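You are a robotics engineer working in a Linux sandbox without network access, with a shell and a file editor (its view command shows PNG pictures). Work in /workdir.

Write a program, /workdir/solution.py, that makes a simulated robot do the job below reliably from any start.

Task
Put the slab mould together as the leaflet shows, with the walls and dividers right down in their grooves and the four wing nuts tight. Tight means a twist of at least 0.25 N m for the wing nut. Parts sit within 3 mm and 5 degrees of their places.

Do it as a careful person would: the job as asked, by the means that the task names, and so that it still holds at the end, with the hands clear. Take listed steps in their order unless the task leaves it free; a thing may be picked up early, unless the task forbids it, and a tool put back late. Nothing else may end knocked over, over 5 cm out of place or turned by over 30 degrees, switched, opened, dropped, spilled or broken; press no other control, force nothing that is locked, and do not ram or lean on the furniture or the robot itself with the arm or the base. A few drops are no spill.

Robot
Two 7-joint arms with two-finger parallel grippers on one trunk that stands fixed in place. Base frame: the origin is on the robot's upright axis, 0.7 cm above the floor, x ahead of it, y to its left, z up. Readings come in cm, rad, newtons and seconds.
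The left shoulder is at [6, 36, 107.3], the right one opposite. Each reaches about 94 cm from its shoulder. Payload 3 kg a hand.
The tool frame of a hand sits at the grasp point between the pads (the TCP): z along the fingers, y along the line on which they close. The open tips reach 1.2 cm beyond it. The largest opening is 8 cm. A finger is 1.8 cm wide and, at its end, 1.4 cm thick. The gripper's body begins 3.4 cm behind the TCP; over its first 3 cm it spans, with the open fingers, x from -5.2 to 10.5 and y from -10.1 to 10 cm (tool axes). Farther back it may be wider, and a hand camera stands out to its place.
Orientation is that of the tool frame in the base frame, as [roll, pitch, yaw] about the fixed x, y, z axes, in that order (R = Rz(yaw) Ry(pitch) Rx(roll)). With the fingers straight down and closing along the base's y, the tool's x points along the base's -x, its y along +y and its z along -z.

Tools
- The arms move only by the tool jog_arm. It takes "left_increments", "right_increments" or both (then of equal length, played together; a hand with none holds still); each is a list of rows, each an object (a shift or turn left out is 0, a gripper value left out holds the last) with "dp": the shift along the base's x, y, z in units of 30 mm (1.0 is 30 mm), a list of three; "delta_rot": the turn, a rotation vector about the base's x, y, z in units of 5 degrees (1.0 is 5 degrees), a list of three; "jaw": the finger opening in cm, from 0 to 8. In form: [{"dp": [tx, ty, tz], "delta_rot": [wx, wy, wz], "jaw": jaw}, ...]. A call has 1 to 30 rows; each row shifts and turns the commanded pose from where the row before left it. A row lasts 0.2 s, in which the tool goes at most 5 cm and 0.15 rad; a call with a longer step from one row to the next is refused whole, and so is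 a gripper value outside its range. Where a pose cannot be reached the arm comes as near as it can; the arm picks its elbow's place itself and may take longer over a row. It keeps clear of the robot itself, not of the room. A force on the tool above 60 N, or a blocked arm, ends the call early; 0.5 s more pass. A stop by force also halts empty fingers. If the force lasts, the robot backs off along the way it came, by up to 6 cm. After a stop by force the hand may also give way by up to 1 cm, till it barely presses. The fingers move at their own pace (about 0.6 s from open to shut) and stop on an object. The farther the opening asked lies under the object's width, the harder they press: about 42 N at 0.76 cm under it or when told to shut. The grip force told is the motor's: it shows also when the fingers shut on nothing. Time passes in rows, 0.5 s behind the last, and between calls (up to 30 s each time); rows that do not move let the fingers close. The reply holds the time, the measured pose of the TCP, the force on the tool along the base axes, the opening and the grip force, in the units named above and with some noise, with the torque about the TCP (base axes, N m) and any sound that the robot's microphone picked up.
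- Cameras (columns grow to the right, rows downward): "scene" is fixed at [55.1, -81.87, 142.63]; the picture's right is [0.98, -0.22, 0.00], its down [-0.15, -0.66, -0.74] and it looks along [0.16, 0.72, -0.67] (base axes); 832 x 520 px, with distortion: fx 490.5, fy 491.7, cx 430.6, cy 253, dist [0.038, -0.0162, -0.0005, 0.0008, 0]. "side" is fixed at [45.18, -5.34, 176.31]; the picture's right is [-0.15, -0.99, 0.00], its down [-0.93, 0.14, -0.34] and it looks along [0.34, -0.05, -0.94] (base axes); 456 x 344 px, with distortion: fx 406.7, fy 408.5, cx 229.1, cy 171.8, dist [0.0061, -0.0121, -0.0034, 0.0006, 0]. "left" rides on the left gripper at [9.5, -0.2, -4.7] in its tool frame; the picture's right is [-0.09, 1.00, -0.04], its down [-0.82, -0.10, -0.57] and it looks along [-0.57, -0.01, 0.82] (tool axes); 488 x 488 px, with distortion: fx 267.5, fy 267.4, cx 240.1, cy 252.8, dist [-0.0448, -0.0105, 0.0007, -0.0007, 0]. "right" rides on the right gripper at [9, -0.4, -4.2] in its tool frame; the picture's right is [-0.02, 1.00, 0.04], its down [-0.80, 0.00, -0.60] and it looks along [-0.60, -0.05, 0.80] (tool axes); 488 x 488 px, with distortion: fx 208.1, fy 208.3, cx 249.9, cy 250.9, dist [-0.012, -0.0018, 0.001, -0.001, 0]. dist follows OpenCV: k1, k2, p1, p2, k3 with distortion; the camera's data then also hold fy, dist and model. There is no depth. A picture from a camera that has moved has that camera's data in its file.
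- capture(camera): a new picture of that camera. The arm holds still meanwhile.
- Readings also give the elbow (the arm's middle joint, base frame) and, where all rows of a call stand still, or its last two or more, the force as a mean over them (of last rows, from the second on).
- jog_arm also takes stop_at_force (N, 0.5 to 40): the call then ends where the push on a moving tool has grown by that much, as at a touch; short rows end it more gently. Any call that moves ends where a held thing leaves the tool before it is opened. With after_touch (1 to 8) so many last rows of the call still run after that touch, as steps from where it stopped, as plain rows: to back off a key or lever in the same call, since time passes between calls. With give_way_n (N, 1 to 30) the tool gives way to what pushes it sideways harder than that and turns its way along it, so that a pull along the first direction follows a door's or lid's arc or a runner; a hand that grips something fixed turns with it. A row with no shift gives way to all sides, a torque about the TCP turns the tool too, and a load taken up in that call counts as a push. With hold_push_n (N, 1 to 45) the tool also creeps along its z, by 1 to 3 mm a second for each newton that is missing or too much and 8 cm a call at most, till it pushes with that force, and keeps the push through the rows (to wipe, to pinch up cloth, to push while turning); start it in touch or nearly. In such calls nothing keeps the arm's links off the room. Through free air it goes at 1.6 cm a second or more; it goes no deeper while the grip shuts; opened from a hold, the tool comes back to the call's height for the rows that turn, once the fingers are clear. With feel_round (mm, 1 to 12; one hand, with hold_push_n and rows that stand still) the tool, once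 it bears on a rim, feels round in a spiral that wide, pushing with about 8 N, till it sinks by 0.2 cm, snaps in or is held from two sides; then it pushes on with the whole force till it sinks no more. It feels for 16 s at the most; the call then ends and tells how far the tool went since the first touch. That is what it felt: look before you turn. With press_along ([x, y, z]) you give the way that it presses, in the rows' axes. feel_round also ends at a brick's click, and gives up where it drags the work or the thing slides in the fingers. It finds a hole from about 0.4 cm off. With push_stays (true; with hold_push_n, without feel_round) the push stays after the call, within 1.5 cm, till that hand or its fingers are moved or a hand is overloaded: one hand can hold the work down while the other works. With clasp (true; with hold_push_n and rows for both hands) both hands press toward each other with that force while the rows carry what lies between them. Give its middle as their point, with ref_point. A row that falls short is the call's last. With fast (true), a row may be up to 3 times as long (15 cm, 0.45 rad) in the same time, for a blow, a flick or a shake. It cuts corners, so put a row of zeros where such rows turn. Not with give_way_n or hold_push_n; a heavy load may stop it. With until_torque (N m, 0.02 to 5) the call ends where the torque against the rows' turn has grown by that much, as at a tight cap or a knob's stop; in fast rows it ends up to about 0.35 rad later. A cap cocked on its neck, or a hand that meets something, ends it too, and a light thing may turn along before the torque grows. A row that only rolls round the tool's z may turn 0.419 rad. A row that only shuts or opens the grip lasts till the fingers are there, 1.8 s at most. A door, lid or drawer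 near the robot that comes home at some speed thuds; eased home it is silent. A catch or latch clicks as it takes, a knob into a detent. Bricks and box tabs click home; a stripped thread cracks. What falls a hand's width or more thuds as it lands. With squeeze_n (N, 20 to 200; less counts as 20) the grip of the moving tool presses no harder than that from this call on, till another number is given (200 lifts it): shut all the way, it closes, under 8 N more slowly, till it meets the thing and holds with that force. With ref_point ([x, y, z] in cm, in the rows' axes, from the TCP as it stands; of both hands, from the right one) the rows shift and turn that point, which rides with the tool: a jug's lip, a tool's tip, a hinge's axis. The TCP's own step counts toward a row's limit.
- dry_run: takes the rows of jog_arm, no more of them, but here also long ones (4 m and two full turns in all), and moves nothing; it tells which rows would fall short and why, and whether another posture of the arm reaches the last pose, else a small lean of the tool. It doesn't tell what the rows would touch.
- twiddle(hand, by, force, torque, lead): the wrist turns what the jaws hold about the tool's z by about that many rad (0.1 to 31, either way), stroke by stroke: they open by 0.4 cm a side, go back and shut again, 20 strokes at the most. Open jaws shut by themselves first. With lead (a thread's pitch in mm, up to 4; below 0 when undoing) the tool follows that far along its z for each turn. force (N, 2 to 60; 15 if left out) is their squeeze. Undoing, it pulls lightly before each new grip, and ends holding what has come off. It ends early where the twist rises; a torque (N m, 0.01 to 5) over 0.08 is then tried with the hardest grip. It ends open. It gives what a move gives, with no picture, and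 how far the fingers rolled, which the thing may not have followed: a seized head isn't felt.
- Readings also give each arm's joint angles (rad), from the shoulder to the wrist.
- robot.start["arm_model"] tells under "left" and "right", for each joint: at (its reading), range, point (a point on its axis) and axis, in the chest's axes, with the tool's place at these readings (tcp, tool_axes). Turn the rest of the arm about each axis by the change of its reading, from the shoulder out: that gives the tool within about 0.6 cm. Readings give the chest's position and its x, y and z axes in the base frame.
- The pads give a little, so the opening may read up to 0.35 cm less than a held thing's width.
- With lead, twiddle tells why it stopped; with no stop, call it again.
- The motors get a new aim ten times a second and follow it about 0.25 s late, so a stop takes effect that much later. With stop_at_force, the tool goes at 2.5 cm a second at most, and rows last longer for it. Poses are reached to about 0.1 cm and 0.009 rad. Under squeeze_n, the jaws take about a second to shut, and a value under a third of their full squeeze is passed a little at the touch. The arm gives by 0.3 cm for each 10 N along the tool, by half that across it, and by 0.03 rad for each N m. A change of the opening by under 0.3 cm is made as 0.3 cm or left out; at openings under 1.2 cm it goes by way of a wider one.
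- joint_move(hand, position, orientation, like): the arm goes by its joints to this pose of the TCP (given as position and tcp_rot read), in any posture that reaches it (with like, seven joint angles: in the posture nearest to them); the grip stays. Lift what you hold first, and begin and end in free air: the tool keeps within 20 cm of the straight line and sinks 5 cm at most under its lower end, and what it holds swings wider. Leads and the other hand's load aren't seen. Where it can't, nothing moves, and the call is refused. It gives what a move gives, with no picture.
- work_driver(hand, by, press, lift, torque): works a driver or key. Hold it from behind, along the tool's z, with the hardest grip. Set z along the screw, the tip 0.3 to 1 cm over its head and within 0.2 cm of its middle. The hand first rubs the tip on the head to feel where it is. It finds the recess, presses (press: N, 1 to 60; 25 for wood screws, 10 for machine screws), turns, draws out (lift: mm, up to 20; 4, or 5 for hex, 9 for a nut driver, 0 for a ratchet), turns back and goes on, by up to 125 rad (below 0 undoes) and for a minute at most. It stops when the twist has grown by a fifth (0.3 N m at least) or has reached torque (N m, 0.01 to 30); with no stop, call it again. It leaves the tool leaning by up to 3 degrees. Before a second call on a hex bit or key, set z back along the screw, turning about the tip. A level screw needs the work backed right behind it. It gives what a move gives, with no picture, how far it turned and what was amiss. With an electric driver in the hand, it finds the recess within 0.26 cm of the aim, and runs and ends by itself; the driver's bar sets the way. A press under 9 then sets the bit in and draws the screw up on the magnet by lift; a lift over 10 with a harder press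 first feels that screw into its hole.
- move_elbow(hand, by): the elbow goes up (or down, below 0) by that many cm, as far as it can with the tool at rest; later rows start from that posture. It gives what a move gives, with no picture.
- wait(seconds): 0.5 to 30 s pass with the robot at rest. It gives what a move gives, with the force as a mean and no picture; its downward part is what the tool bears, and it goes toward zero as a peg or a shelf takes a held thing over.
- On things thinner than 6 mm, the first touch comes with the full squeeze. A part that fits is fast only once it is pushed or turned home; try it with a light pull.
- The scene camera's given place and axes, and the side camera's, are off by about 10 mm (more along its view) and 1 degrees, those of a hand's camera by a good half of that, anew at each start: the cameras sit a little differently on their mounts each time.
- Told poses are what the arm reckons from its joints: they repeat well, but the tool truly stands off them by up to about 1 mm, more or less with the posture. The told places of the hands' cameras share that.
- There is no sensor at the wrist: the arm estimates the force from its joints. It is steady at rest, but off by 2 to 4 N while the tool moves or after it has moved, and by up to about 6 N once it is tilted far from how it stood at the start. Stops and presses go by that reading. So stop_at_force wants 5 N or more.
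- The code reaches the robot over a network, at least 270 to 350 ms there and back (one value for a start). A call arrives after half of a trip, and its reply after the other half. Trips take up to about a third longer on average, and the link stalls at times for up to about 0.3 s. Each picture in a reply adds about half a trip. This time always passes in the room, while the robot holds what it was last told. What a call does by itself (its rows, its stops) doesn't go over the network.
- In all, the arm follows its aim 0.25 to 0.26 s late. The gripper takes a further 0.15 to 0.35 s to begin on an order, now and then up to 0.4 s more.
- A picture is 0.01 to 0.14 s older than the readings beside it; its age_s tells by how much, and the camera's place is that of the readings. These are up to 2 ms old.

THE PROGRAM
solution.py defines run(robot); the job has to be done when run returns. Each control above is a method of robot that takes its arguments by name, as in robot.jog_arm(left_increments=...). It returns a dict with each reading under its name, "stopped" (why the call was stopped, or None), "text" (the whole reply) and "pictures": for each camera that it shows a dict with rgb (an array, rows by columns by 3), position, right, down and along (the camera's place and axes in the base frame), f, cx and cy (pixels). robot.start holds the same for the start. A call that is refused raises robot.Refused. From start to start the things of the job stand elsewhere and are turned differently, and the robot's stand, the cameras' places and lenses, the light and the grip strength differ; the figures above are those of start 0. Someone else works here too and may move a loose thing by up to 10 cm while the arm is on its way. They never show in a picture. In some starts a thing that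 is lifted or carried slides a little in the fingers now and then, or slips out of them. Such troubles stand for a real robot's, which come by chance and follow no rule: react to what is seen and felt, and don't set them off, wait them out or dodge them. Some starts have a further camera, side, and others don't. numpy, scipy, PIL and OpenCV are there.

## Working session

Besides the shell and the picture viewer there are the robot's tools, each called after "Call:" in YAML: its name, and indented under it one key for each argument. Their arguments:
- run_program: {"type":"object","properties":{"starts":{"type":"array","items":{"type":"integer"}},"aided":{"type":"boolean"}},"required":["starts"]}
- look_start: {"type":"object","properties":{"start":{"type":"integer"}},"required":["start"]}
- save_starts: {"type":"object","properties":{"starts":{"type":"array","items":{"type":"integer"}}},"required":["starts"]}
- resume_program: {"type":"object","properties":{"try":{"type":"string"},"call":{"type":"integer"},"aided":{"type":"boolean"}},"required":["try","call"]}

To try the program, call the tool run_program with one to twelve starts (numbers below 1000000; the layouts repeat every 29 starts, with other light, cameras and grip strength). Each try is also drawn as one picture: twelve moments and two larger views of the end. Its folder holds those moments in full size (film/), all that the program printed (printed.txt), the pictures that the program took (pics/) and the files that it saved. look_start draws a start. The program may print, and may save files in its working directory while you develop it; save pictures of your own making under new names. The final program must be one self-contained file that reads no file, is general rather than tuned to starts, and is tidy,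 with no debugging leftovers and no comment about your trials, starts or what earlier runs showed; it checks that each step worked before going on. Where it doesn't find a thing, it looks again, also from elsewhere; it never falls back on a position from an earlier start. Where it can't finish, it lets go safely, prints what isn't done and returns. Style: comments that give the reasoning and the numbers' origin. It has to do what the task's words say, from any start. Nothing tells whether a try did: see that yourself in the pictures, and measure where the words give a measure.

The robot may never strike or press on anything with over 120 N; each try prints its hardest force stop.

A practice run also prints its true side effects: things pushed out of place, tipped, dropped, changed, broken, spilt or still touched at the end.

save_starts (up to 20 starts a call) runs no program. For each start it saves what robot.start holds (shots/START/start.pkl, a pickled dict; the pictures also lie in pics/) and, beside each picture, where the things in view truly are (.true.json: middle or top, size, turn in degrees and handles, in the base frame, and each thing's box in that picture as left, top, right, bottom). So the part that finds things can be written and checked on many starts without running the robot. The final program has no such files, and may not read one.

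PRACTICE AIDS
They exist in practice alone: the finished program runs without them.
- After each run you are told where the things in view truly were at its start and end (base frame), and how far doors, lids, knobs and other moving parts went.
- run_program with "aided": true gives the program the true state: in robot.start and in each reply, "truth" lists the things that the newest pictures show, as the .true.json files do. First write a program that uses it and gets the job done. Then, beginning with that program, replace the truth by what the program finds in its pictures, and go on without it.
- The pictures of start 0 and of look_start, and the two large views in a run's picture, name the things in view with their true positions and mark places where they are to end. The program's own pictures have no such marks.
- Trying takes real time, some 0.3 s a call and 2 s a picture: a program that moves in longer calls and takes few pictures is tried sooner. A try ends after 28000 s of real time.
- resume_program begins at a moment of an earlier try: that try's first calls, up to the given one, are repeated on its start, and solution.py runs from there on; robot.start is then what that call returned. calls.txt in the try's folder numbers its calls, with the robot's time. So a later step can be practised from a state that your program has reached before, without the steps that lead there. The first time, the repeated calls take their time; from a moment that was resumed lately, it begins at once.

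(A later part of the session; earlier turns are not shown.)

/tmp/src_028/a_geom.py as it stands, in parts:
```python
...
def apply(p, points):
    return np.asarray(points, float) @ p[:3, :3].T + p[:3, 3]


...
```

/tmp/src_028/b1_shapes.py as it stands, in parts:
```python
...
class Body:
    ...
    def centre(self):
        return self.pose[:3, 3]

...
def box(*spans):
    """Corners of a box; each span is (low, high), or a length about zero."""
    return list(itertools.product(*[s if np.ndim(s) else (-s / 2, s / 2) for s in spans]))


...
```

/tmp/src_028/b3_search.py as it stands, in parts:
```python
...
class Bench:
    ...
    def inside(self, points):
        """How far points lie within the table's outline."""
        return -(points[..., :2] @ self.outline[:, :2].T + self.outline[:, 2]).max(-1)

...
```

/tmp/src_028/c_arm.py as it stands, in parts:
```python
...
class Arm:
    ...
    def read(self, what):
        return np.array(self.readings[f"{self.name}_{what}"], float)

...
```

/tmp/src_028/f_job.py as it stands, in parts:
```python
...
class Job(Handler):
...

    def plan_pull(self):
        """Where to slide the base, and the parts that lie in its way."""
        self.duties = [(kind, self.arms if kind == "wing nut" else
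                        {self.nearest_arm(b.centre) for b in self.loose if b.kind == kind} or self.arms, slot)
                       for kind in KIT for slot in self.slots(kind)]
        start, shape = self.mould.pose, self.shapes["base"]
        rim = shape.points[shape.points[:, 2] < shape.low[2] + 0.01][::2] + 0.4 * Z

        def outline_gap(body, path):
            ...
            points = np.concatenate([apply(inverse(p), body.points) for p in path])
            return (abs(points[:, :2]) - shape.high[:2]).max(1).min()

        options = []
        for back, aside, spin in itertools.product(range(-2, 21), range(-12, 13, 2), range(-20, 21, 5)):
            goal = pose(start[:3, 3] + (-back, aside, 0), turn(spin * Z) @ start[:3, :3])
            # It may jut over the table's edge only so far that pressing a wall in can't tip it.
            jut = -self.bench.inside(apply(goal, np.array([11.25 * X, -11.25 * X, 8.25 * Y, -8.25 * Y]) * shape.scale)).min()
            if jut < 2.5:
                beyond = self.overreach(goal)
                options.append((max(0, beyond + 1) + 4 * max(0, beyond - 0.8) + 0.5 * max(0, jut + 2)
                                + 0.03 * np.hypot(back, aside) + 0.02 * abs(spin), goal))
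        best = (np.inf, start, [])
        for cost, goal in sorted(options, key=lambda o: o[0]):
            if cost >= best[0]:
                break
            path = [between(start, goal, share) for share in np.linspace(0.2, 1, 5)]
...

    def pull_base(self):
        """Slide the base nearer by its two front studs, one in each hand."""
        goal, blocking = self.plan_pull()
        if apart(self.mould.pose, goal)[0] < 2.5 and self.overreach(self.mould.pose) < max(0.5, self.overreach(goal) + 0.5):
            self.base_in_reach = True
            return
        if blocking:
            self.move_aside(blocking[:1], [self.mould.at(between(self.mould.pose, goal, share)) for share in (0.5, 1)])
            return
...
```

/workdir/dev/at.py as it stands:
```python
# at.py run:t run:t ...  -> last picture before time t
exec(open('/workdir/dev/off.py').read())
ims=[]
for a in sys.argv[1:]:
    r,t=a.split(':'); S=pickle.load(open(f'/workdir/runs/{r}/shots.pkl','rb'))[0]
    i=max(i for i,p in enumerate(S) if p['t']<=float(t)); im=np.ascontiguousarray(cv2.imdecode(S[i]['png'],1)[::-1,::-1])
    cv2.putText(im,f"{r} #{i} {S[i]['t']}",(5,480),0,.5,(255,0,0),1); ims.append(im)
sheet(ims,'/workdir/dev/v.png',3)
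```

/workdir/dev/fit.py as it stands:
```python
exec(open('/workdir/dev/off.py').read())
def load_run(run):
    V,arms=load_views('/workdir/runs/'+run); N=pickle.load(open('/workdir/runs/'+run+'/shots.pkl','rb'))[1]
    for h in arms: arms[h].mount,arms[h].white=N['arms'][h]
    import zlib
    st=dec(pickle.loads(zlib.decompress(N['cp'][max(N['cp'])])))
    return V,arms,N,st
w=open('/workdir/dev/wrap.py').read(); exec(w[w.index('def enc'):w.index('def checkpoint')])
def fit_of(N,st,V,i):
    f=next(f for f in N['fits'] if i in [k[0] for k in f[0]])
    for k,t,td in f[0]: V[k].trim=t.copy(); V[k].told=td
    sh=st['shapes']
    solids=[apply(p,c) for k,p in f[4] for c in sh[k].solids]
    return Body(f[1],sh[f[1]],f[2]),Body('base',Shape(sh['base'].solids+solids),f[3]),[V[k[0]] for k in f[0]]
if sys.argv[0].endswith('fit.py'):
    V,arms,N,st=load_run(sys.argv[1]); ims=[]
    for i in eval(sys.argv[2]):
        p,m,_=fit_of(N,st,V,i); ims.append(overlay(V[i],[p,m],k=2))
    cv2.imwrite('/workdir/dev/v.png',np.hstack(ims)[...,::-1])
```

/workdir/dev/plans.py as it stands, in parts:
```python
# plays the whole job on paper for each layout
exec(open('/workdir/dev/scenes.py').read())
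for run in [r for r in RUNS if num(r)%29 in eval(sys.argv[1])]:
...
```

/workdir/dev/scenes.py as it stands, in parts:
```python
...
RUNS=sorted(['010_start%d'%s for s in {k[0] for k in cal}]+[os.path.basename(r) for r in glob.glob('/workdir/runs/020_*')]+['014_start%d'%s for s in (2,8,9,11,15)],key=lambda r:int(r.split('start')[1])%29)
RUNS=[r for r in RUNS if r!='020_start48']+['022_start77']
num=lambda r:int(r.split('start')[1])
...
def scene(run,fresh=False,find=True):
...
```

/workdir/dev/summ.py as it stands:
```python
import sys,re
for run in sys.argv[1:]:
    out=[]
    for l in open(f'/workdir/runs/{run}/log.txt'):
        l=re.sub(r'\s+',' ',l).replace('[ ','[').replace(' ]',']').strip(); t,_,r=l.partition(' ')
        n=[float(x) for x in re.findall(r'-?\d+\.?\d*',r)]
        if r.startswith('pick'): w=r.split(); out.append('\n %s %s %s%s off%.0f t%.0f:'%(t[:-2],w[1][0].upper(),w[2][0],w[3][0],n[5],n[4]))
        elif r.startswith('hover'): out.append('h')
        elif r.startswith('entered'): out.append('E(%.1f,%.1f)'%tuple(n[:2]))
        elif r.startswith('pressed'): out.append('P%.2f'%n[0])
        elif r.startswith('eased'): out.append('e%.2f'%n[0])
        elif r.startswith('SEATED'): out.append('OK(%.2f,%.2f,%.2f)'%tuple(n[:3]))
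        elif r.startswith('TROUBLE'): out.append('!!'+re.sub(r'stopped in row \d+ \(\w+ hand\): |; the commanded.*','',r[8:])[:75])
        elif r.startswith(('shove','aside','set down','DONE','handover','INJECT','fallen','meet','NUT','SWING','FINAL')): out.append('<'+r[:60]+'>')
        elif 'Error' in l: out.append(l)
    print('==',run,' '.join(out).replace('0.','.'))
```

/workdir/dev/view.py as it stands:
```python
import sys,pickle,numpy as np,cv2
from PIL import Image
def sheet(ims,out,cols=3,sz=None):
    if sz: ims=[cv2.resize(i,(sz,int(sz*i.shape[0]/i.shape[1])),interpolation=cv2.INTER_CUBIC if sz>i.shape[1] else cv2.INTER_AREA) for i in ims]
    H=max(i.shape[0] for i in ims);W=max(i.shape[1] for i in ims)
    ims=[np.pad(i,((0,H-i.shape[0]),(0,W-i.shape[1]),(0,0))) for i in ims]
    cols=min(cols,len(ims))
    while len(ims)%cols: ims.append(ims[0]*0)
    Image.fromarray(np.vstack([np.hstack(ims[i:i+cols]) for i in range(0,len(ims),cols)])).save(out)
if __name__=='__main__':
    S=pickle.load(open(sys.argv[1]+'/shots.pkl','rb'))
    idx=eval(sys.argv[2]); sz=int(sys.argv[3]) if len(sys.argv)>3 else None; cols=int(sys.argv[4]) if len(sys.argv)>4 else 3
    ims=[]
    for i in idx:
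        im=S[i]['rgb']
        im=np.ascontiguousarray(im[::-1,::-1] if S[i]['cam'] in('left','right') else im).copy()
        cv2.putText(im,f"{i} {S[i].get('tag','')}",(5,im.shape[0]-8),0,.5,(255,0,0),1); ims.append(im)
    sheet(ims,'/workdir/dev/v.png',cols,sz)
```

```bash
cd /workdir && cat > /tmp/pl.py <<'EOF'
exec(open('/workdir/dev/scenes.py').read())
import inspect as I, textwrap
src=open('/workdir/src/f_job.py').read(); f=textwrap.dedent(src[src.index('    def plan_pull'):src.index('    def pull_base')])
f2=f.replace('if jut < 2.5:','if self.bench.inside(apply(goal, np.array(box(26,19.5,0))*shape.scale)).min()>0:').replace('def plan_pull','def plan_pull2')
exec(f2)
for run in RUNS[int(sys.argv[1])::2]:
    J,_,vs=scene(run); O=[]
    def log(*a):
        if a[0]=='pull': O.append('%s spin%.0f c%.1f b%.1f in%.1f %s'%(a[3].round(),a[5],a[7],a[9],a[11],''.join(' '+k for k in a[-1])))
    for p in (Job.plan_pull,plan_pull2):
        g,bl=p(J); O.append('feet%.1f |'%J.bench.inside(apply(g, np.array(box(26,19.5,0))*J.mould.shape.scale)).min())
    print(num(run)%29,J.mould.centre[:2].round(),*O,flush=True)
EOF
cat dev/two.sh; (OMP_NUM_THREADS=1 python3 /tmp/pl.py 0 > /tmp/o0 & OMP_NUM_THREADS=1 python3 /tmp/pl.py 1 > /tmp/o1; wait); sort -n /tmp/o0 /tmp/o1
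```

```text
#!/bin/bash
f=$1; shift; (OMP_NUM_THREADS=1 python3 $f 0 "$@" > /tmp/o1 2>&1 &  OMP_NUM_THREADS=1 python3 $f 1 "$@" > /tmp/o2 2>&1; wait); cat /tmp/o1 /tmp/o2 | sed 's/array//g; s/np.float64//g'Traceback (most recent call last):
  File "/tmp/pl.py", line 7, in <module>
    J,_,vs=scene(run); O=[]
           ~~~~~^^^^^
  File "<string>", line 20, in scene
  File "/workdir/src/f_job.py", line 28, in __init__
    self.setbacks = (Trouble, robot.Refused, ValueError, RuntimeError)
                              ^^^^^^^^^^^^^
AttributeError: 'FRobot' object has no attribute 'Refused'
Traceback (most recent call last):
  File "/tmp/pl.py", line 7, in <module>
    J,_,vs=scene(run); O=[]
           ~~~~~^^^^^
  File "<string>", line 20, in scene
  File "/workdir/src/f_job.py", line 28, in __init__
    self.setbacks = (Trouble, robot.Refused, ValueError, RuntimeError)
                              ^^^^^^^^^^^^^
AttributeError: 'FRobot' object has no attribute 'Refused'
```

```bash
cd /workdir && echo "    Refused=KeyError" >> dev/off.py && tail -4 dev/off.py; dev/two.sh /tmp/pl.py | sort -n
```

```text
def pp(T): return '%s y%.0f tilt%.0f'%(T[:3,3].round(1),heading(-T[:3,0]),angle_between(T[:3,2],-Z))
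class FRobot:
    def __init__(s,n): s.start=pickle.load(open(f'/workdir/shots/{n%29}/start.pkl','rb'))
    Refused=KeyError
0 [ 79. -12.] [ 62. -10.] spin0 c3.1 b-1.7 in10.5  clamp bar feet0.9 | [ 62. -10.] spin0 c3.1 b-1.7 in10.5  clamp bar feet0.9 |
1 [ 74. -13.] [65. -3.] spin0 c0.4 b-1.1 in12.8  feet-0.4 | [66. -3.] spin5 c0.5 b-1.1 in13.7  feet0.0 |
2 [75. -3.] [67. -3.] spin0 c0.6 b-1.7 in13.2  feet3.7 | [67. -3.] spin0 c0.6 b-1.7 in13.2  feet3.7 |
3 [78. -4.] [66. -6.] spin10 c0.6 b-1.0 in12.4  feet-2.7 | [67.  0.] spin10 c2.8 b0.7 in13.1  feet0.1 |
4 [80.  2.] [66. -2.] spin10 c1.1 b-0.6 in12.2  feet-1.6 | [67.  2.] spin0 c1.7 b0.4 in12.8  feet0.4 |
5 [75. -1.] [67. -3.] spin0 c0.3 b-1.0 in15.2  feet5.1 | [67. -3.] spin0 c0.3 b-1.0 in15.2  feet5.1 |
6 [77. -2.] [65. -6.] spin5 c0.5 b-1.3 in10.5  feet-0.2 | [67. -4.] spin5 c0.6 b-1.2 in12.6  feet1.9 |
7 [81. -5.] [65. -3.] spin0 c2.2 b-1.5 in12.9  wing nut feet2.8 | [65. -3.] spin0 c2.2 b-1.5 in12.9  wing nut feet2.8 |
8 [74.  7.] [63.  7.] spin0 c0.3 b-1.6 in11.4  feet1.0 | [63.  7.] spin0 c0.3 b-1.6 in11.4  feet1.0 |
9 [78.  0.] [68.  0.] spin0 c0.3 b-1.7 in12.9  feet2.3 | [68.  0.] spin0 c0.3 b-1.7 in12.9  feet2.3 |
10 [82. 13.] [66.  7.] spin5 c2.6 b-1.0 in6.8  feet-4.0 | [69.  7.] spin10 c13.6 b3.0 in9.8  feet0.1 |
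11 [82.  4.] [68. -0.] spin0 c0.4 b-1.3 in12.4  feet2.7 | [68. -0.] spin0 c0.4 b-1.3 in12.4  feet2.7 |
12 [75. -1.] [64. -1.] spin0 c0.3 b-1.5 in13.6  feet1.9 | [64. -1.] spin0 c0.3 b-1.5 in13.6  feet1.9 |
13 [77.  5.] [65. -3.] spin0 c1.6 b-1.1 in9.8  feet-4.7 | [68.  3.] spin20 c3.8 b1.1 in12.6  feet0.1 |
14 [76.  5.] [66.  3.] spin5 c0.5 b-1.1 in11.2  feet0.9 | [66.  3.] spin5 c0.5 b-1.1 in11.2  feet0.9 |
15 [78.  8.] [65.  8.] spin0 c0.6 b-1.3 in11.2  feet0.4 | [65.  8.] spin0 c0.6 b-1.3 in11.2  feet0.4 |
16 [73. -9.] [62. -7.] spin0 c0.5 b-1.5 in10.4  feet-0.1 | [63. -7.] spin5 c0.6 b-1.8 in11.4  feet1.9 |
17 [73. -4.] [65. -0.] spin0 c0.3 b-1.0 in13.6  feet0.4 | [65. -0.] spin0 c0.3 b-1.0 in13.6  feet0.4 |
18 [78.  9.] [65.  7.] spin0 c0.4 b-1.5 in11.3  feet0.5 | [65.  7.] spin0 c0.4 b-1.5 in11.3  feet0.5 |
19 [78. -9.] [66. -7.] spin0 c0.4 b-1.2 in13.7  feet4.1 | [66. -7.] spin0 c0.4 b-1.2 in13.7  feet4.1 |
20 [82.  2.] [67.  0.] spin0 c0.5 b-1.3 in9.9  feet0.2 | [67.  0.] spin0 c0.5 b-1.3 in9.9  feet0.2 |
21 [ 80. -11.] [66. -7.] spin5 c0.5 b-1.4 in10.4  feet0.5 | [66. -7.] spin5 c0.5 b-1.4 in10.4  feet0.5 |
22 [78. -5.] [64. -1.] spin0 c0.4 b-1.0 in12.0  feet0.2 | [64. -1.] spin0 c0.4 b-1.0 in12.0  feet0.2 |
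23 [74. -3.] [66. -3.] spin10 c0.5 b-1.2 in15.0  feet5.7 | [66. -3.] spin10 c0.5 b-1.2 in15.0  feet5.7 |
24 [79.  6.] [66.  6.] spin5 c1.3 b-1.2 in11.2  feet0.8 | [66.  6.] spin5 c1.3 b-1.2 in11.2  feet0.8 |
25 [82.  0.] [66. -4.] spin20 c2.9 b-0.9 in9.3  feet-5.3 | [70.  0.] spin10 c13.4 b3.0 in13.2  feet0.0 |
26 [77.  7.] [63.  5.] spin0 c0.5 b-2.4 in11.4  feet0.7 | [63.  5.] spin0 c0.5 b-2.4 in11.4  feet0.7 |
27 [ 82. -10.] [68. -6.] spin10 c5.5 b1.0 in8.3  feet-6.1 | [73. -2.] spin0 c28.8 b5.7 in13.3  feet0.0 |
28 [80.  7.] [68.  1.] spin0 c0.4 b-1.5 in10.4  feet-0.3 | [69.  1.] spin0 c0.8 b-0.6 in11.4  feet0.7 |
```

```bash
cd /workdir && python3 dev/summ.py 028_start159 028_start151 | cut -c1-300; grep -v "  found" runs/028_start159/log.txt | sed 's/np.float64//g; s/  */ /g' | grep -v "update\|mould" | awk '/pick .* wing/{p=1} p' | grep -v "stroke\|STOP\|elbow" | cut -c1-170 | head -90
```

```text
== 028_start159 
 246 L lw off0 t0: h h E(.6,.4) P.07 OK(.07,-.00,-.03) 
 312 L lw off0 t0: <INJECT long wall 6 1.00> !!the long wall slipped out of the fingers 
 450 L lw off1 t0: h h h h E(.4,.6) P.09 OK(-.01,-.02,-.02) 
 522 L sw off0 t0: h h E(.5,.9) P.15 OK(-.09,-.01,-.02) 
 585 L sw off0 t0: h h E(.7,.8) P.07 OK(.04,.04,-.01) 
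 646 R wd off0 t0: h h E(.5,.8) P.16 OK(-.02,.05,.09) 
 712 R wd off-3 t0: h h E(.7,.7) P.03 OK(.00,.05,.04) 
 777 R bd off-1 t0: h h E(.6,.6) P.10 OK(.01,.06,.02) 
 843 R bd off0 t0: <INJECT blue divider 7 3.50> !!the blue divider slipped out of the fingers 
 992 R bd off0 t0: h h E(.7,.7) P.11 OK(.03,.02,.15) 
 1056 R cb off0 t0: <INJECT clamp bar 6 1.70> !!the clamp bar slipped out of the fingers 
 1206 R cb off0 t0: h h E(.8,.8) P.00 OK(.03,.01,-.03) 
 1267 R cb off-1 t0: h h E(.7,.7) P.04 OK(.03,.01,.04) 
 1338 L wn off0 t0: <aside wing nut to [66.4 31.18 75.55] [-.22 .98 .] [66.7 3> 
 1485 L wn off-0 t0: !!the wing nut has moved <aside wing nut to [63.4 29.68 76.07] [-.03 .42 .91] [63.9> 
 1621 L wn off-0 t10: <set down [64.1 3. 76.7] y30 tilt55 left -.21 [-1.7 -3. -1.> 
 1667 L wn off0 t0: <aside wing nut to [61.9 34.18 76.07] [.16 .39 .91] [61.9 > 
 1835 L wn off0 t10: !!the fingers missed the wing nut <aside wing nut to [61.9 34.18 76.07] [.16 .39 .91] [61.9 > 
 1882 L wn off0 t10: !!the fingers missed the wing nut <aside wing nut to [61.9 32.68 76.07] [.16 .39 .91] [61.9 > 
 1932 L wn off0 t10: !!the fingers missed the wing nut <aside wing nut to [61.9 34.18 76.07] [.16 .39 .91] [61.9 > 
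 1983 L wn off0 t10: !!the fingers missed the wing nut <aside wing nut to [61.9 32.68 76.07] [.16 .39 .91] [61.9 > 
 2030 L wn off0 t10: !!the fingers missed the wing nut <aside wing nut to [61.9 32.68 76.07] [.16 .39 .91] [61.9 > 
 2076 L wn off0 t10: !!the fingers missed the wing nut <aside wing nut to [61.9 31.18 76.07] [.16 .39 .91] [61.9 > 
 2124 L wn off0 t10: !!the fingers missed the wing nut <aside wing nut to [61.9 31.18 76.07] [.16 .39 .91] [61.9 > 
 2175 L wn off0 t10: !!the fingers missed the wing nut <aside wing nut to [61.9 31.18 76.07] [.16 .39 .91] [61.9 > 
 2221 L wn off0 t10: !!the fingers missed the wing nut <aside wing nut to [61.9 31.18 76.07] [.16 .39 .91] [61.9 > 
 2271 L wn off0 t10: !!the fingers missed the wing nut <aside wing nut to [61.9 31.18 76.07] [.16 .39 .91] [61.9 > 
 2321 L wn off0 t10: !!the fingers missed the wing nut if self.troubles>MAX_TROUBLES: raise KeyError('too many troubles') #D KeyError: 'too many troubles'
== 028_start151 
 368 L lw off0 t0: h h E(.6,.6) P-.09 OK(-.03,-.01,-.04) 
 432 L lw off0 t0: h h E(.7,.2) E(.5,.4) P.01 OK(.01,.07,-.06) 
 503 L sw off0 t0: <INJECT short wall 9 7.40> !!the short wall slipped out of the fingers <fallen short wall 15 .50> <fallen short wall 15 .50> 
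 655 L sw off0 t0: !!the short wall has moved <fallen short wall 1 .81> 
 798 L sw off4 t10: h h E(.5,.8) P-.04 OK(-.07,.06,.00) 
 874 L sw off0 t6: !!the short wall has moved <fallen short wall 1 .80> <meet short wall 1.90 [-4.31 .72 .03] 4.38 [4.31 . 2.39] 3> 
 1004 L sw off-4 t1: <handover [6. 1.6 93.] y-15 tilt44 [67.7 -2.7 94.1] y165 til> h h E(.6,.7) P-.00 OK(.08,.04,.03) 
 1111 R wd off-1 t0: h h E(.6,.7) P.09 OK(.06,-.11,.04) 
 1174 R wd off1 t0: h h E(.6,.8) P.08 OK(-.03,-.06,.03) 
 1235 R bd off0 t0: <INJECT blue divider 8 5.00> !!the blue divider slipped out of the fingers <shove blue divider 3 [(np.float64(9.500110637212448), '[68.8> <fallen blue divider 1 .81> 
 1453 R bd off0 t0: h h E(.6,.6) P.08 OK(-.01,-.07,.11) <meet blue divider 1.76 [-5.34 1.16 -.03] 2.49 [4.01 . 1.15> 
 1520 R bd off-5 t0: !!the blue divider slipped out of the fingers <fallen blue divider 15 .74> <meet blue divider 1.73 [-4.01 1.19 -.01] 3.89 [5.34 . 1.15> 
 1681 R bd off-4 t0: <handover [67.6 -1.8 93.2] y165 tilt45 [59. 2.1 93.3] y-15 ti> h h E(.6,.7) P.05 OK(-.01,.11,.10) 
 1774 R cb off0 t0: h h E(.9,.7) P.01 OK(-.04,.03,.01) 
 1837 R cb off-3 t0: <INJECT clamp bar 9 8.50> !!the clamp bar slipped out of the fingers 
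 1986 R cb off0 t0: !!the fingers missed the clamp bar 
 2008 R cb off-1 t0: !!the clamp bar has moved <fallen clamp bar 1 .89> <meet clamp bar 1.73 [3.99 .34 .] 3.86 [-5.32 . .78] 35> 
 2141 R cb off4 t0: <handover [6.2 -1.2 92.6] y15 tilt44 [68.9 2. 93.1] y-165 ti> h h E(.6,.7) P.71 e.05 P.05 OK(.03,-.00,-.03) 
 2241 L wn off0 t0: <aside wing nut to [6.87 36.04 73.96] [-.24 .97 .] [61.2 > 
 2391 L wn off-0 t0: <set down [61.2 36. 75.3] y-90 tilt0 left -.01 [-2.5 -.5 1.> <aside wing nut to [71.37 25.54 74.64] [. .91 -.42] [71.4 > 
 2479 L wn off0 t0: <set down [71.4 25.8 75.3] y-0 tilt0 left -.18 [-1.1 -.8 .> <aside wing nut to [72.87 25.54 74.66] [-.02 .91 -.42] [73> 
 2541 L wn off-0 t0: <set down [73.1 25.5 75.3] y-90 tilt0 left -.14 [-1.5 . -2.> <aside wing nut to [63.87 24.04 74.79] [.33 .94 .] [63.6 2> 
 2700 L wn off0 t30: !!the wing nut slipped out of the fingers <aside wing nut to [72.87 3.04 74.66] [-.01 .91 -.42] [72> 
 2867 L wn off-0 t0: <set down [72.8 3.3 75.3] y0 tilt0 left -.09 [-2.7 -.5 .7> <aside wing nut to [77.37 3.04 75.28] [-.01 .57 .82] [76.> 
 2927 L wn off-0 t26: !!the fingers missed the wing nut <aside wing nut to [78.87 45.04 73.87] [.01 .91 -.42] [78.> 
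 3076 L wn off0 t0: <set down [78.8 44.8 74.6] y-0 tilt0 left .03 [-1.4 -1.9 -.> <aside wing nut to [77.37 37.54 74.49] [.01 .62 .79] [76.9> 
 3233 L wn off0 t48: <set down [76.9 38.3 74.8] y-60 tilt29 left -.23 [-1.5 -3.1 > <aside wing nut to [69.87 43.54 73.97] [-.16 .99 .] [69.9 > 
 3303 L wn off-0 t0: !!the left hand did not arrive: the held thing left the tool <aside wing nut to [66.87 43.54 73.86] [. .91 -.42] [67. 4> 
 3452 L wn off0 t0: <set down [67. 43.3 74.5] y-60 tilt0 left -.10 [-1.7 -1.6 .> <aside wing nut to [78.87 45.04 73.9] [-.03 .91 -.42] [78.> 
 3506 L wn off-0 t0: <set down [78.9 44.8 74.5] y1 tilt0 left -.07 [-2.9 -1. -1.2> <aside wing nut to [69.87 37.54 74.49] [-.02 .62 .79] [7.> 
 3562 L wn off-0 t48: !!the fingers met something above the wing nut <aside wing nut to [69.87 37.54 74.49] [.01 .62 .79] [7.3> 
 3704 L wn off0 t48: !!the fingers met something above the wing nut <aside wing nut to [69.87 37.54 74.49] [-.01 .62 .79] [7.> 
 3845 L wn off-0 t48: <set down [7.3 38.3 75.2] y-120 tilt29 left .17 [-1.1 -.8 > 
 3991 L wn off0 t0: 
 4127 L wn off0 t0: !!found no way to move the wing nut !!found no way to move the wing nut if self.troubles>MAX_TROUBLES: raise KeyError('too many troubles') #D KeyError: 'too many troubles'
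1338.2 pick left wing nut [68.6 32. 76.3] y-43 tilt0 off [0. 0. 0.38] open 2.85 cost 1.71
1343.1 there 1.00 opening 2.85
1347.5 left 0.05 grip 1.26 span 1.45 dz 0.06 [-0.1 -0.9 -2.1]
1359.3 stud [-0.09 0.04 -0.01] 0.80
1366.0 on stud -0.10 [ 1.5 0. -0.9]
1369.0 turned -0.43 [-5.4 3.3 6.2] [ 0.15 -0.01 -0.02] 1.26
1371.1 pulled 0.00 [-2.5 0.2 -6.1] 1.26
1454.9 CHECKPOINT 589 nut_step cpu 164
1468.5 free spots 1138 60 [(array([66.4 , 31.18, 74.84]), 30), (array([66.4 , 31.18, 74.84]), 330)]
1485.0 nut fit 0.76 (array([ 0.02, -0.07, -0.16]), array([-0.22, 0.98, 0. ]))
1485.0 aside wing nut to [66.4 31.18 75.55] [-0.22 0.98 0. ] [66.7 31.3 76.2] y-45 tilt0
1485.0 pick left wing nut [66.5 25.7 76.2] y-75 tilt0 off [-0.15 0.67 0.3 ] open 4.31 cost 3.96
1491.1 there 0.00 opening 4.25
1491.1 TROUBLE the wing nut has moved
1491.1 CHECKPOINT 603 nut_step cpu 170
1576.0 board [31.1 20.3] [0.33, 0.65, 0.24, 0.28] [75.04 33.98 73.97] -85.03
1576.0 board [25.1 30.8] [0.26, 0.34, 0.41, 0.69] [ 77.5 -27.14 73.99] -92.89
1607.3 free spots 1126 60 [(array([63.4 , 32.68, 74.84]), 270), (array([63.4 , 32.68, 74.84]), 300)]
1621.5 nut fit 0.79 (array([ 0.02, -0.04, 0.02]), array([-0.07, 1. , 0. ]))
1621.5 aside wing nut to [63.4 29.68 76.07] [-0.03 0.42 0.91] [63.9 30. 76.7] y30 tilt55
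1621.5 pick left wing nut [59.4 32.4 75.9] y-166 tilt10 off [-0.06 0.82 0.3 ] open 3.91 cost 8.61
1629.4 there 1.00 opening 3.96
1636.4 left 0.29 grip 3.37 span 3.51 dz 0.22 [-0.3 -2. -1.7]
1650.0 set down [64.1 30. 76.7] y30 tilt55 left -0.21 [-1.7 -3. -1.7]
1654.2 CHECKPOINT 664 nut_step cpu 197
1667.3 nut fit 0.76 (array([-0.33, -0.19, 0.08]), array([0., 0., 1.]))
1667.3 pick left wing nut [63.4 29.7 76.3] y-60 tilt0 off [0. 0. 0.38] open 2.85 cost 1.71
1671.8 there 1.00 opening 2.85
1676.4 left 0.07 grip 1.26 span 1.45 dz -0.03 [ 0.9 -1.5 -1.9]
1687.0 stud [ 0.02 0.05 -0.05] 0.62
1693.6 on stud -0.07 [-1.8 -2. -2.7]
1696.6 turned -0.46 [-7.1 0.6 5.4] [ 0.25 -0.07 -0.06] 1.26
1698.6 pulled 0.00 [-1.2 -3.4 -6.9] 1.26
1789.3 CHECKPOINT 727 nut_step cpu 200
1802.7 free spots 1119 60 [(array([63.4 , 29.68, 74.84]), 0), (array([64.9 , 31.18, 74.84]), 330)]
1817.9 nut fit 0.79 (array([ 0.03, -0.25, -0.03]), array([0.31, 0.95, 0. ]))
1835.9 nut fit -1.00 False
1835.9 aside wing nut to [61.9 34.18 76.07] [0.16 0.39 0.91] [61.9 34.7 76.6] y90 tilt55
1835.9 pick left wing nut [74.2 31.6 76.5] y-177 tilt10 off [0.27 0.65 0.3 ] open 3.97 cost 6.78
1841.2 there 0.66 opening 3.96
1848.3 left -0.00 grip 2.48 span 3.37 dz 0.10 [ 0.1 -2.2 0.5]
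1849.7 TROUBLE the fingers missed the wing nut
1849.7 CHECKPOINT 752 nut_step cpu 206
1866.0 free spots 1116 60 [(array([63.4 , 29.68, 74.84]), 0), (array([64.9 , 31.18, 74.84]), 330)]
1882.4 nut fit -1.00 False
1882.4 aside wing nut to [61.9 34.18 76.07] [0.16 0.39 0.91] [61.9 34.7 76.6] y90 tilt55
1882.4 pick left wing nut [74.2 31.6 76.5] y-177 tilt10 off [0.27 0.65 0.3 ] open 3.97 cost 10.78
1890.2 there 0.69 opening 4.00
1897.6 left 0.12 grip 2.48 span 3.37 dz 0.13 [-0.5 -1.9 1.8]
1899.5 TROUBLE the fingers missed the wing nut
1899.5 CHECKPOINT 775 nut_step cpu 211
1916.2 free spots 1129 60 [(array([66.4 , 31.18, 74.84]), 240), (array([63.4 , 29.68, 74.84]), 0)]
1932.7 nut fit -1.00 False
1932.7 aside wing nut to [61.9 32.68 76.07] [0.16 0.39 0.91] [61.9 33.2 76.6] y90 tilt55
1932.7 pick left wing nut [74.2 31.6 76.5] y-177 tilt10 off [0.27 0.65 0.3 ] open 3.97 cost 14.83
1938.1 there 0.73 opening 4.00
1945.7 left 0.05 grip 2.48 span 3.37 dz 0.07 [-0.7 -2.7 0.7]
1947.1 TROUBLE the fingers missed the wing nut
1947.1 CHECKPOINT 796 nut_step cpu 216
1966.8 free spots 1123 60 [(array([66.4 , 31.18, 74.84]), 240), (array([63.4 , 29.68, 74.84]), 0)]
1983.2 nut fit -1.00 False
1983.2 aside wing nut to [61.9 34.18 76.07] [0.16 0.39 0.91] [61.9 34.7 76.6] y90 tilt55
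1983.2 pick left wing nut [74.2 31.6 76.5] y-177 tilt10 off [0.27 0.65 0.3 ] open 3.97 cost 18.83
1988.8 there 0.75 opening 4.00
1996.0 left 0.02 grip 2.48 span 3.37 dz 0.10 [-2. -3.8 -0.1]
1997.4 TROUBLE the fingers missed the wing nut
1997.4 CHECKPOINT 819 nut_step cpu 221
2014.0 free spots 1118 60 [(array([66.4 , 31.18, 74.84]), 240), (array([63.4 , 29.68, 74.84]), 0)]
2030.3 nut fit -1.00 False
2030.3 aside wing nut to [61.9 32.68 76.07] [0.16 0.39 0.91] [61.9 33.2 76.6] y90 tilt55
2030.3 pick left wing nut [74.2 31.6 76.5] y-177 tilt10 off [0.27 0.65 0.3 ] open 3.97 cost 22.83
2035.5 there 0.75 opening 4.00
2042.7 left -0.00 grip 2.48 span 3.37 dz 0.11 [ 1.5 -2.8 1.2]
2043.9 TROUBLE the fingers missed the wing nut
2043.9 CHECKPOINT 840 nut_step cpu 225
2060.2 free spots 1117 60 [(array([66.4 , 31.18, 74.84]), 240), (array([63.4 , 29.68, 74.84]), 0)]
2076.6 nut fit -1.00 False
2076.6 aside wing nut to [61.9 32.68 76.07] [0.16 0.39 0.91] [61.9 33.2 76.6] y90 tilt55
2076.6 pick left wing nut [74.2 31.6 76.5] y-177 tilt10 off [0.27 0.65 0.3 ] open 3.97 cost 26.78
2082.9 there 0.78 opening 4.00
2090.2 left -0.06 grip 2.48 span 3.37 dz 0.04 [ 0.8 -2.1 0.6]
2092.1 TROUBLE the fingers missed the wing nut
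2092.1 CHECKPOINT 862 nut_step cpu 230
2108.6 free spots 1122 60 [(array([66.4 , 31.18, 74.84]), 240), (array([63.4 , 29.68, 74.84]), 0)]
2124.9 nut fit -1.00 False
2124.9 aside wing nut to [61.9 31.18 76.07] [0.16 0.39 0.91] [61.9 31.7 76.6] y90 tilt55
2124.9 pick left wing nut [74.2 31.6 76.5] y-177 tilt10 off [0.27 0.65 0.3 ] open 3.97 cost 30.73
2130.3 there 0.79 opening 4.00
2137.8 left -0.02 grip 2.48 span 3.37 dz 0.00 [ 0.1 -2.1 0.9]
2139.2 TROUBLE the fingers missed the wing nut
```

```bash
cd /workdir && python3 dev/at.py 028_start159:1872 028_start159:1878 028_start159:1882.5 028_start159:1890.3 028_start159:1485 028_start159:1491.2; cat dev/nutview.py
```

```text
# nutview.py run:t ... -> last 3 pictures before t, cropped round the nearest nut, with boards' outlines
import sys; A=sys.argv[1:]; sys.argv=['x']
exec(open('/workdir/dev/fit.py').read()); import zlib
ims=[]
for a in A:
    r,t=a.split(':'); t=float(t); V,arms,N,_=load_run(r)
    call=min(c[0] for c in N['calls'] if c[1]>t); st=dec(pickle.loads(zlib.decompress(N['cp'][max(k for k in N['cp'] if k<call)])))
    vs=[v for v in V if v.pic['t']<=t][-4:]; tcp=vs[-1].pic['tcp']
    nut=min((b for b in st['loose'] if b.kind=='wing nut'),key=lambda b:np.linalg.norm(b.centre-tcp))
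    for v in vs:
        bs=[b.at(shifted(b.pose,.4*Z)) for b in st['boards']]
        im=overlay(v,[nut]+bs,[],k=3,crop=(nut.centre,65)); ims.append(im)
    print(a,nut.centre,st['bench'].height,[round(float(b.outside(nut.centre[None]-.6*Z)[0]),2) for b in st['boards']])
sheet(ims,'/workdir/dev/v.png',4)
```

View /workdir/dev/v.png

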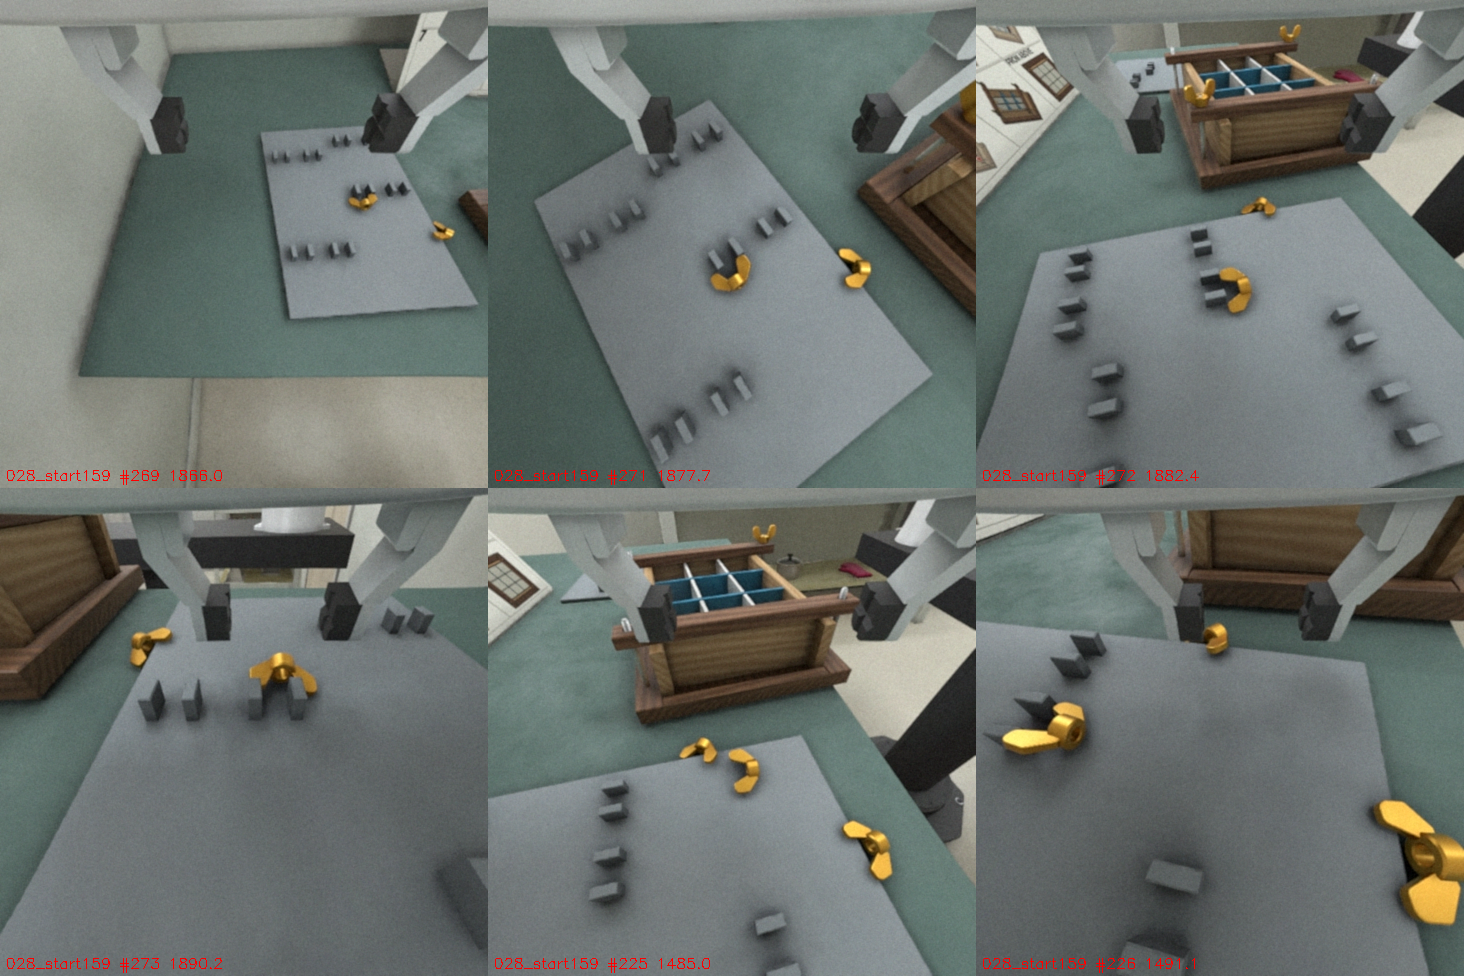

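```bash
cd /workdir && grep -c "has moved" runs/02[0-8]*/log.txt | grep -v ":0" | tr '\n' ' '; echo; grep -h "has moved" runs/02[48]*/log.txt | cut -c1-80 | awk '{$1="";print}' | sort | uniq -c; python3 dev/summ.py 028_start146 028_start147 028_start148 028_start153 028_start160 028_start162 | cut -c1-420 | grep -v "h h E([^)]*) P[-.0-9]* OK([^)]*) $"
```

```text
runs/023_start22/log.txt:1 runs/024_start107/log.txt:3 runs/024_start112/log.txt:1 runs/024_start87/log.txt:1 runs/024_start91/log.txt:1 runs/024_start98/log.txt:2 runs/025_start124/log.txt:1 runs/025_start130/log.txt:1 runs/028_start150/log.txt:1 runs/028_start151/log.txt:3 runs/028_start159/log.txt:1 
      5  TROUBLE the blue divider has moved
      2  TROUBLE the clamp bar has moved
      2  TROUBLE the long wall has moved
      2  TROUBLE the short wall has moved
      2  TROUBLE the wing nut has moved
== 028_start146 
 298 L lw off0 t0: <INJECT long wall 9 7.30> !!the long wall slipped out of the fingers <fallen long wall 15 .74> 
 574 L sw off1 t0: !!the left hand did not arrive: the held thing left the tool <fallen short wall 1 .87> <meet short wall 1.79 [-5.61 .73 -.03] 22.57 [2.81 . 2.33]> 
 720 L sw off-6 t0: <handover [58.7 1.9 94.3] y-15 tilt46 [66.2 -2.4 95.5] y165 t> <set down [62.1 -3.3 81.8] y-0 tilt0 left -.04 [. 1.4 1.6]> 
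 914 R wd off0 t0: <INJECT white divider 8 6.10> !!the white divider slipped out of the fingers <fallen white divider 15 .61> <fallen clamp bar 15 .51> <meet white divider 1.86 [-4.92 -.95 .11] 2.99 [3.69 . 1.1> 
 1314 R cb off0 t0: !!the fingers met something above the clamp bar 
 1337 R cb off-1 t0: <INJECT clamp bar 7 4.30> !!the clamp bar slipped out of the fingers !!found no way to move the clamp bar !!found no way to move the clamp bar !!found no way to move the clamp bar !!found no way to move the clamp bar !!found no way to move the clamp bar !!found no way to move the clamp bar !!found no way to move the clamp bar !!found no way to move the clamp bar !!found no way to move the clamp b
== 028_start147 
 635 R bd off0 t0: <INJECT blue divider 8 5.70> !!the blue divider slipped out of the fingers <fallen blue divider 1 .77> <fallen blue divider 15 .50> <fallen blue divider 15 .50> <meet blue divider 1.73 [4.04 1.16 -.02] 3.32 [-4.04 . 1.17> 
 791 R bd off4 t1: <handover [61. -2.8 94.3] y33 tilt45 [66.9 2.8 95.4] y-154 ti> h h E(.6,.7) P.09 OK(-.02,-.04,.06) <fallen blue divider 1 .81> <meet blue divider 1.73 [4.04 1.21 .] 3.32 [-4.04 . 1.17] 3> 
 1092 R cb off1 t0: <INJECT clamp bar 8 6.20> !!the clamp bar slipped out of the fingers <fallen clamp bar 15 .69> 
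 1249 R cb off-0 t0: h E(-1.2,-1.2) E(.0,.1) E(.1,.1) h h E(.6,.6) P1.26 e1.25 P1.22 e1.24 P1.21 e1.22 P1.22 e1.21 h h E(.7,.7) P1.21 e1.20 P1.22 e1.22 P1.20 e1.20 P1.20 e1.19 !!the clamp bar does not go in <set down [77.4 -4.4 76.9] y-8 tilt0 left 1.19 [-.9 .9 -.> <fallen clamp bar 15 .50> <fallen clamp bar 13 .83> 
 1575 R cb off-1 t0: h h E(.8,.7) P1.23 e1.22 P1.23 e1.23 P1.22 e1.19 P1.15 e1.15 h h E(.6,.7) P1.26 e1.25 P1.25 e1.25 P1.26 e1.23 P1.26 e1.24 h h E(.7,.8) P1.24 e1.24 P1.23 e1.23 P1.23 e1.22 P1.22 e1.21 !!the clamp bar does not go in <set down [77.3 -4.6 76.9] y-7 tilt1 left -.14 [. 1.1 -.6> !!found no way to move the clamp bar <shove clamp bar 0 []> !!found no way to stand the clamp bar up !!found no way to move th
== 028_start148 
 242 L lw off0 t0: <INJECT long wall 7 2.50> !!the long wall slipped out of the fingers <shove long wall 0 []> !!found no way to move the long wall <shove long wall 0 []> !!found no way to move the long wall <shove long wall 0 []> !!found no way to move the long wall <shove long wall 0 []> !!found no way to move the long wall <shove long wall 0 []> !!found no way to move the long wall <shove long wall 0 []> !!found n
== 028_start153 
 426 L sw off0 t0: <INJECT short wall 6 2.00> !!the short wall slipped out of the fingers 
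 695 R wd off0 t0: h h E(.6,.7) P.13 OK(.07,.03,.20) !!the white divider is not in its place 
 779 R wd off0 t1: <INJECT white divider 7 2.40> !!the white divider slipped out of the fingers <fallen white divider 15 .50> !!no white divider is to be seen <fallen white divider 15 .50> !!no white divider is to be seen <fallen white divider 15 .50> !!no white divider is to be seen <fallen white divider 15 .50> !!no white divider is to be seen <fallen white divider 15 .50> !!no white divider is to be seen <fallen w
== 028_start160 
 499 L sw off0 t0: <INJECT short wall 8 4.10> !!the short wall slipped out of the fingers <fallen short wall 1 .89> <meet short wall 1.73 [5.06 .62 .04] 23.09 [-3.79 . 1.63] > 
 648 L sw off5 t8: <handover [68.1 3.1 93.1] y-147 tilt43 [61.6 -2.9 94.9] y26 t> <set down [65.2 3.8 8.8] y89 tilt10 left .19 [-2.4 .3 2.6]> 
 734 L sw off-0 t0: !!the left hand did not arrive: the held thing left the tool <fallen short wall 1 .90> <shove short wall 36 [(np.float64(13.28476757898299), '[68.4 > <meet short wall 2.28 [7.58 .67 .03] 16.05 [-6.32 . 2.53] > !!found no way to stand the short wall up <meet short wall 2.28 [7.58 .67 .03] 16.05 [-6.32 . 2.53] > !!found no way to stand the short wall up <meet short wall 2.28 [7.58 .67 .03] 16.05 [-6
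 1241 R bd off0 t0: <INJECT blue divider 6 1.10> !!the blue divider slipped out of the fingers 
 1515 R cb off2 t0: <INJECT clamp bar 7 1.50> !!the clamp bar slipped out of the fingers <fallen clamp bar 15 .50> <fallen clamp bar 15 .50> 
 1673 R cb off0 t0: h h E(.7,.9) P1.31 e1.27 P1.30 e1.26 P1.31 e1.26 P1.26 e1.25 h h h E(.8,.9) P1.26 e1.26 P1.29 e1.25 P1.28 e1.25 P1.25 e1.24 h h E(.7,.9) P1.30 e1.27 P1.28 e1.24 P1.28 e1.24 P1.27 e1.23 !!the clamp bar does not go in <set down [74.2 -3.8 76.] y-15 tilt3 left -.05 [.1 -.6 2.> <fallen clamp bar 15 .61> 
 2010 R cb off-1 t0: h h E(.7,.7) P1.28 e1.28 P1.28 e1.28 P1.28 e1.27 P1.28 e1.28 h h E(.8,.7) P1.30 e1.29 P1.30 e1.29 P1.29 e1.29 P1.29 e1.28 h h E(.7,.7) P1.31 e1.33 P1.33 e1.33 P1.32 e1.30 P1.30 e1.29 !!the clamp bar does not go in <set down [75.3 -31.1 76.1] y-14 tilt1 left -.03 [-2.1 .2 2> 
 2223 R cb off1 t0: h h E(.7,.7) P1.27 e1.25 P1.25 e1.25 P1.25 e1.24 P1.25 e1.24 h h E(.7,.7) P1.25 e1.24 P1.28 e1.25 P1.27 e1.23 P1.23 e1.23 h h E(.7,.6) P1.25 e1.25 P1.25 e1.25 P1.27 e1.25 P1.24 e1.22 !!the clamp bar does not go in if self.troubles>MAX_TROUBLES: raise KeyError('too many troubles') #D KeyError: 'too many troubles' <set down [73.1 -3.4 76.1] y-15 tilt2 left -.16 [-.4 .1 5>
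== 028_start162 
 434 L sw off1 t0: <INJECT short wall 8 5.20> !!the short wall slipped out of the fingers <fallen short wall 15 .55> <meet short wall 1.72 [4.3 -.69 -.04] 2.77 [-4.3 . 1.48] 3> 
 678 R wd off0 t0: <INJECT white divider 8 6.70> !!the white divider slipped out of the fingers 
 824 R wd off0 t0: h h E(.7,.7) P.09 OK(-.06,-.02,.07) <fallen white divider 15 .50> !!found no way to move the white divider <fallen white divider 15 .65> <shove white divider 44 [(np.float64(6.813893202388675), '[63> <fallen white divider 15 .50> <fallen clamp bar 11 .89> !!found no way to move the white divider <fallen white divider 15 .50> <fallen white divider 15 .50> 
 1670 R wd off0 t0: !!the fingers missed the white divider <fallen white divider 15 .50> !!found no way to move the white divider !!found no way to move the white divider
```

```bash
cd /workdir && grep -v "update" runs/028_start160/log.txt | sed 's/np.float64//g; s/  */ /g; s/array//g' | awk '$1>1400 && $1<1760' | grep -v "STOP\|elbow" | cut -c1-200 | head -50; python3 dev/at.py 028_start160:1673 028_start160:1682 028_start160:1712 028_start147:1249 028_start147:1275 028_start147:1330
```

```text
1403.0 left -0.05 grip 0.31 span 0.40 dz -0.04 [-1.2 -0.2 3.4]
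1403.0 vantage [60.1 21.4 95.7] y-75 tilt44 0.04
1414.7 mould [0.1 0.02 0.04] [0.74, 0.7] 0.74
1414.7 in hand [-0.11 -0.08 -0.13] [ 0. -0.02 -0.03] shares [0.89, 0.83] arms [ 0.02 -0.04 -0.1 ] views [191, 192]
1414.7 hover error [-0.06 -0.02 2.92] [-0.03 -0.25 0.01]
1418.4 mould [0.03 0.02 0.1 ] [0.71, 0.66] 0.74
1418.4 in hand [ 0.04 -0.09 0.21] [ 0. -0.06 -0.05] shares [0.89, 0.81] arms [ 0. -0. -0.07] views [193, 194]
1418.4 hover error [-0.05 0.04 0.04] [ 0.09 -0.37 0.09]
1428.0 mould [-0.01 -0. 0.06] [0.69, 0.64] 0.72
1428.0 in hand [ 0.02 -0.09 -0.04] [ 0. 0.02 -0.02] shares [0.84, 0.78] arms [-0.01 0. -0.05] views [195, 196]
1428.0 entered [0.6 0.69] off [0.03 0.03] [-0.09 0.34 0.01] [-1.6 1.3 2.5]
1435.1 pressed 0.01 [-1.8 -0.2 3.8]
1438.3 mould [ 0.01 -0.02 0.06] [0.77, 0.71] 0.76
1438.3 in hand [-0.02 -0.05 0.03] [0. 0.25 0. ] shares [0.79, 0.75] arms [-0.04 0.03 -0.03] views [197, 198]
1438.3 SEATED blue divider [-0.03 -0.01 0. ] [ 0. 0.25 -0.05]
1438.3 CHECKPOINT 533 ('blue divider',) cpu 231
1438.3 plans [(0, (1.7))]
1453.6 slab fit [ 0.04 -0.01 -0.01] 0.83 0.83 [0. 0. 1.] cut 0.25
1453.6 plans [(0, (1.7))]
1453.6 pick right blue divider [ 75.7 -24.3 78.4] y-15 tilt0 off [ 0. -0. 1.28] open 1.80 cost 1.71
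1459.3 there 1.00 opening 1.82
1464.0 left 0.03 grip 0.41 span 0.40 dz -0.05 [-0.3 1.3 2.2]
1464.0 vantage [64.9 29.6 95.7] y-90 tilt44 0.05
1473.7 mould [-0.01 -0.04 0.03] [0.77, 0.73] 0.77
1473.7 in hand [-0.07 -0.08 -0.04] [ 0. 0.21 -0.04] shares [0.89, 0.84] arms [-0.03 -0.05 -0.07] views [203, 204]
1473.7 hover error [-0.01 -0.2 2.91] [ 0.09 0.44 -0.1 ]
1477.4 mould [ 0.06 -0.05 0.08] [0.71, 0.66] 0.71
1477.4 in hand [-0.01 -0.08 -0.06] [ 0. 0.03 -0.04] shares [0.82, 0.76] arms [-0.07 -0.07 -0.13] views [205, 206]
1477.4 hover error [-0.06 0.04 0.01] [-0.2 0.06 -0.1 ]
1486.9 mould [ 0.08 -0.07 0.13] [0.76, 0.71] 0.76
1486.9 in hand [ 0.03 -0.15 0.14] [ 0. 0.5 -0.03] shares [0.85, 0.79] arms [-0.02 -0.08 -0.1 ] views [207, 208]
1486.9 entered [0.6 0.72] off [ 0.07 -0.07] [-0.09 0.45 -0.21] [-2.9 -0.4 2.9]
1494.0 pressed 0.06 [-3. 0.8 1.9]
1497.2 mould [ 0.09 -0.02 0.1 ] [0.8, 0.75] 0.80
1497.2 in hand [0.01 0.03 0.06] [ 0. -0.03 -0. ] shares [0.88, 0.79] arms [-0.06 -0.11 -0.09] views [209, 210]
1497.2 SEATED blue divider [-0.02 0.01 0.05] [ 0. -0.03 0.14]
1497.2 CHECKPOINT 561 ('clamp bar',) cpu 236
1497.2 plans [(0, (3.2)), (2, (5.2)), (0, (3.2)), (2, (5.2))]
1515.1 slab fit [ 0.05 -0.06 0.01] 0.86 0.86 [0. 0. 1.] cut False
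1515.1 plans [(0, (3.9)), (2, (5.4)), (0, (3.9)), (2, (5.4))]
1515.1 pick right clamp bar [ 70.8 -34.7 76. ] y-12 tilt0 off [ 2.49 -0. 0.74] open 3.12 cost 7.68
1525.0 there 0.81 opening 3.12
1529.1 left 0.07 grip 2.14 span 2.22 dz 0.03 [-0.7 0.7 5. ]
1529.1 vantage [73.8 12.2 96.2] y-120 tilt44 0.04
1533.0 INJECT clamp bar 7 1.50
1540.4 TROUBLE the clamp bar slipped out of the fingers
1540.4 CHECKPOINT 576 ('clamp bar',) cpu 240
1630.5 mould [-0.04 -0.1 0.04] [0.68, 0.63] 0.71
1630.5 board [32.2 21.2] [0.43, 0.78, 0.29, 0.33] [74.24 37.64 73.85] -81.01
1630.5 board [26. 32.] [0.32, 0.4, 0.47, 0.78] [ 75.69 -24.41 73.82] -102.20
```

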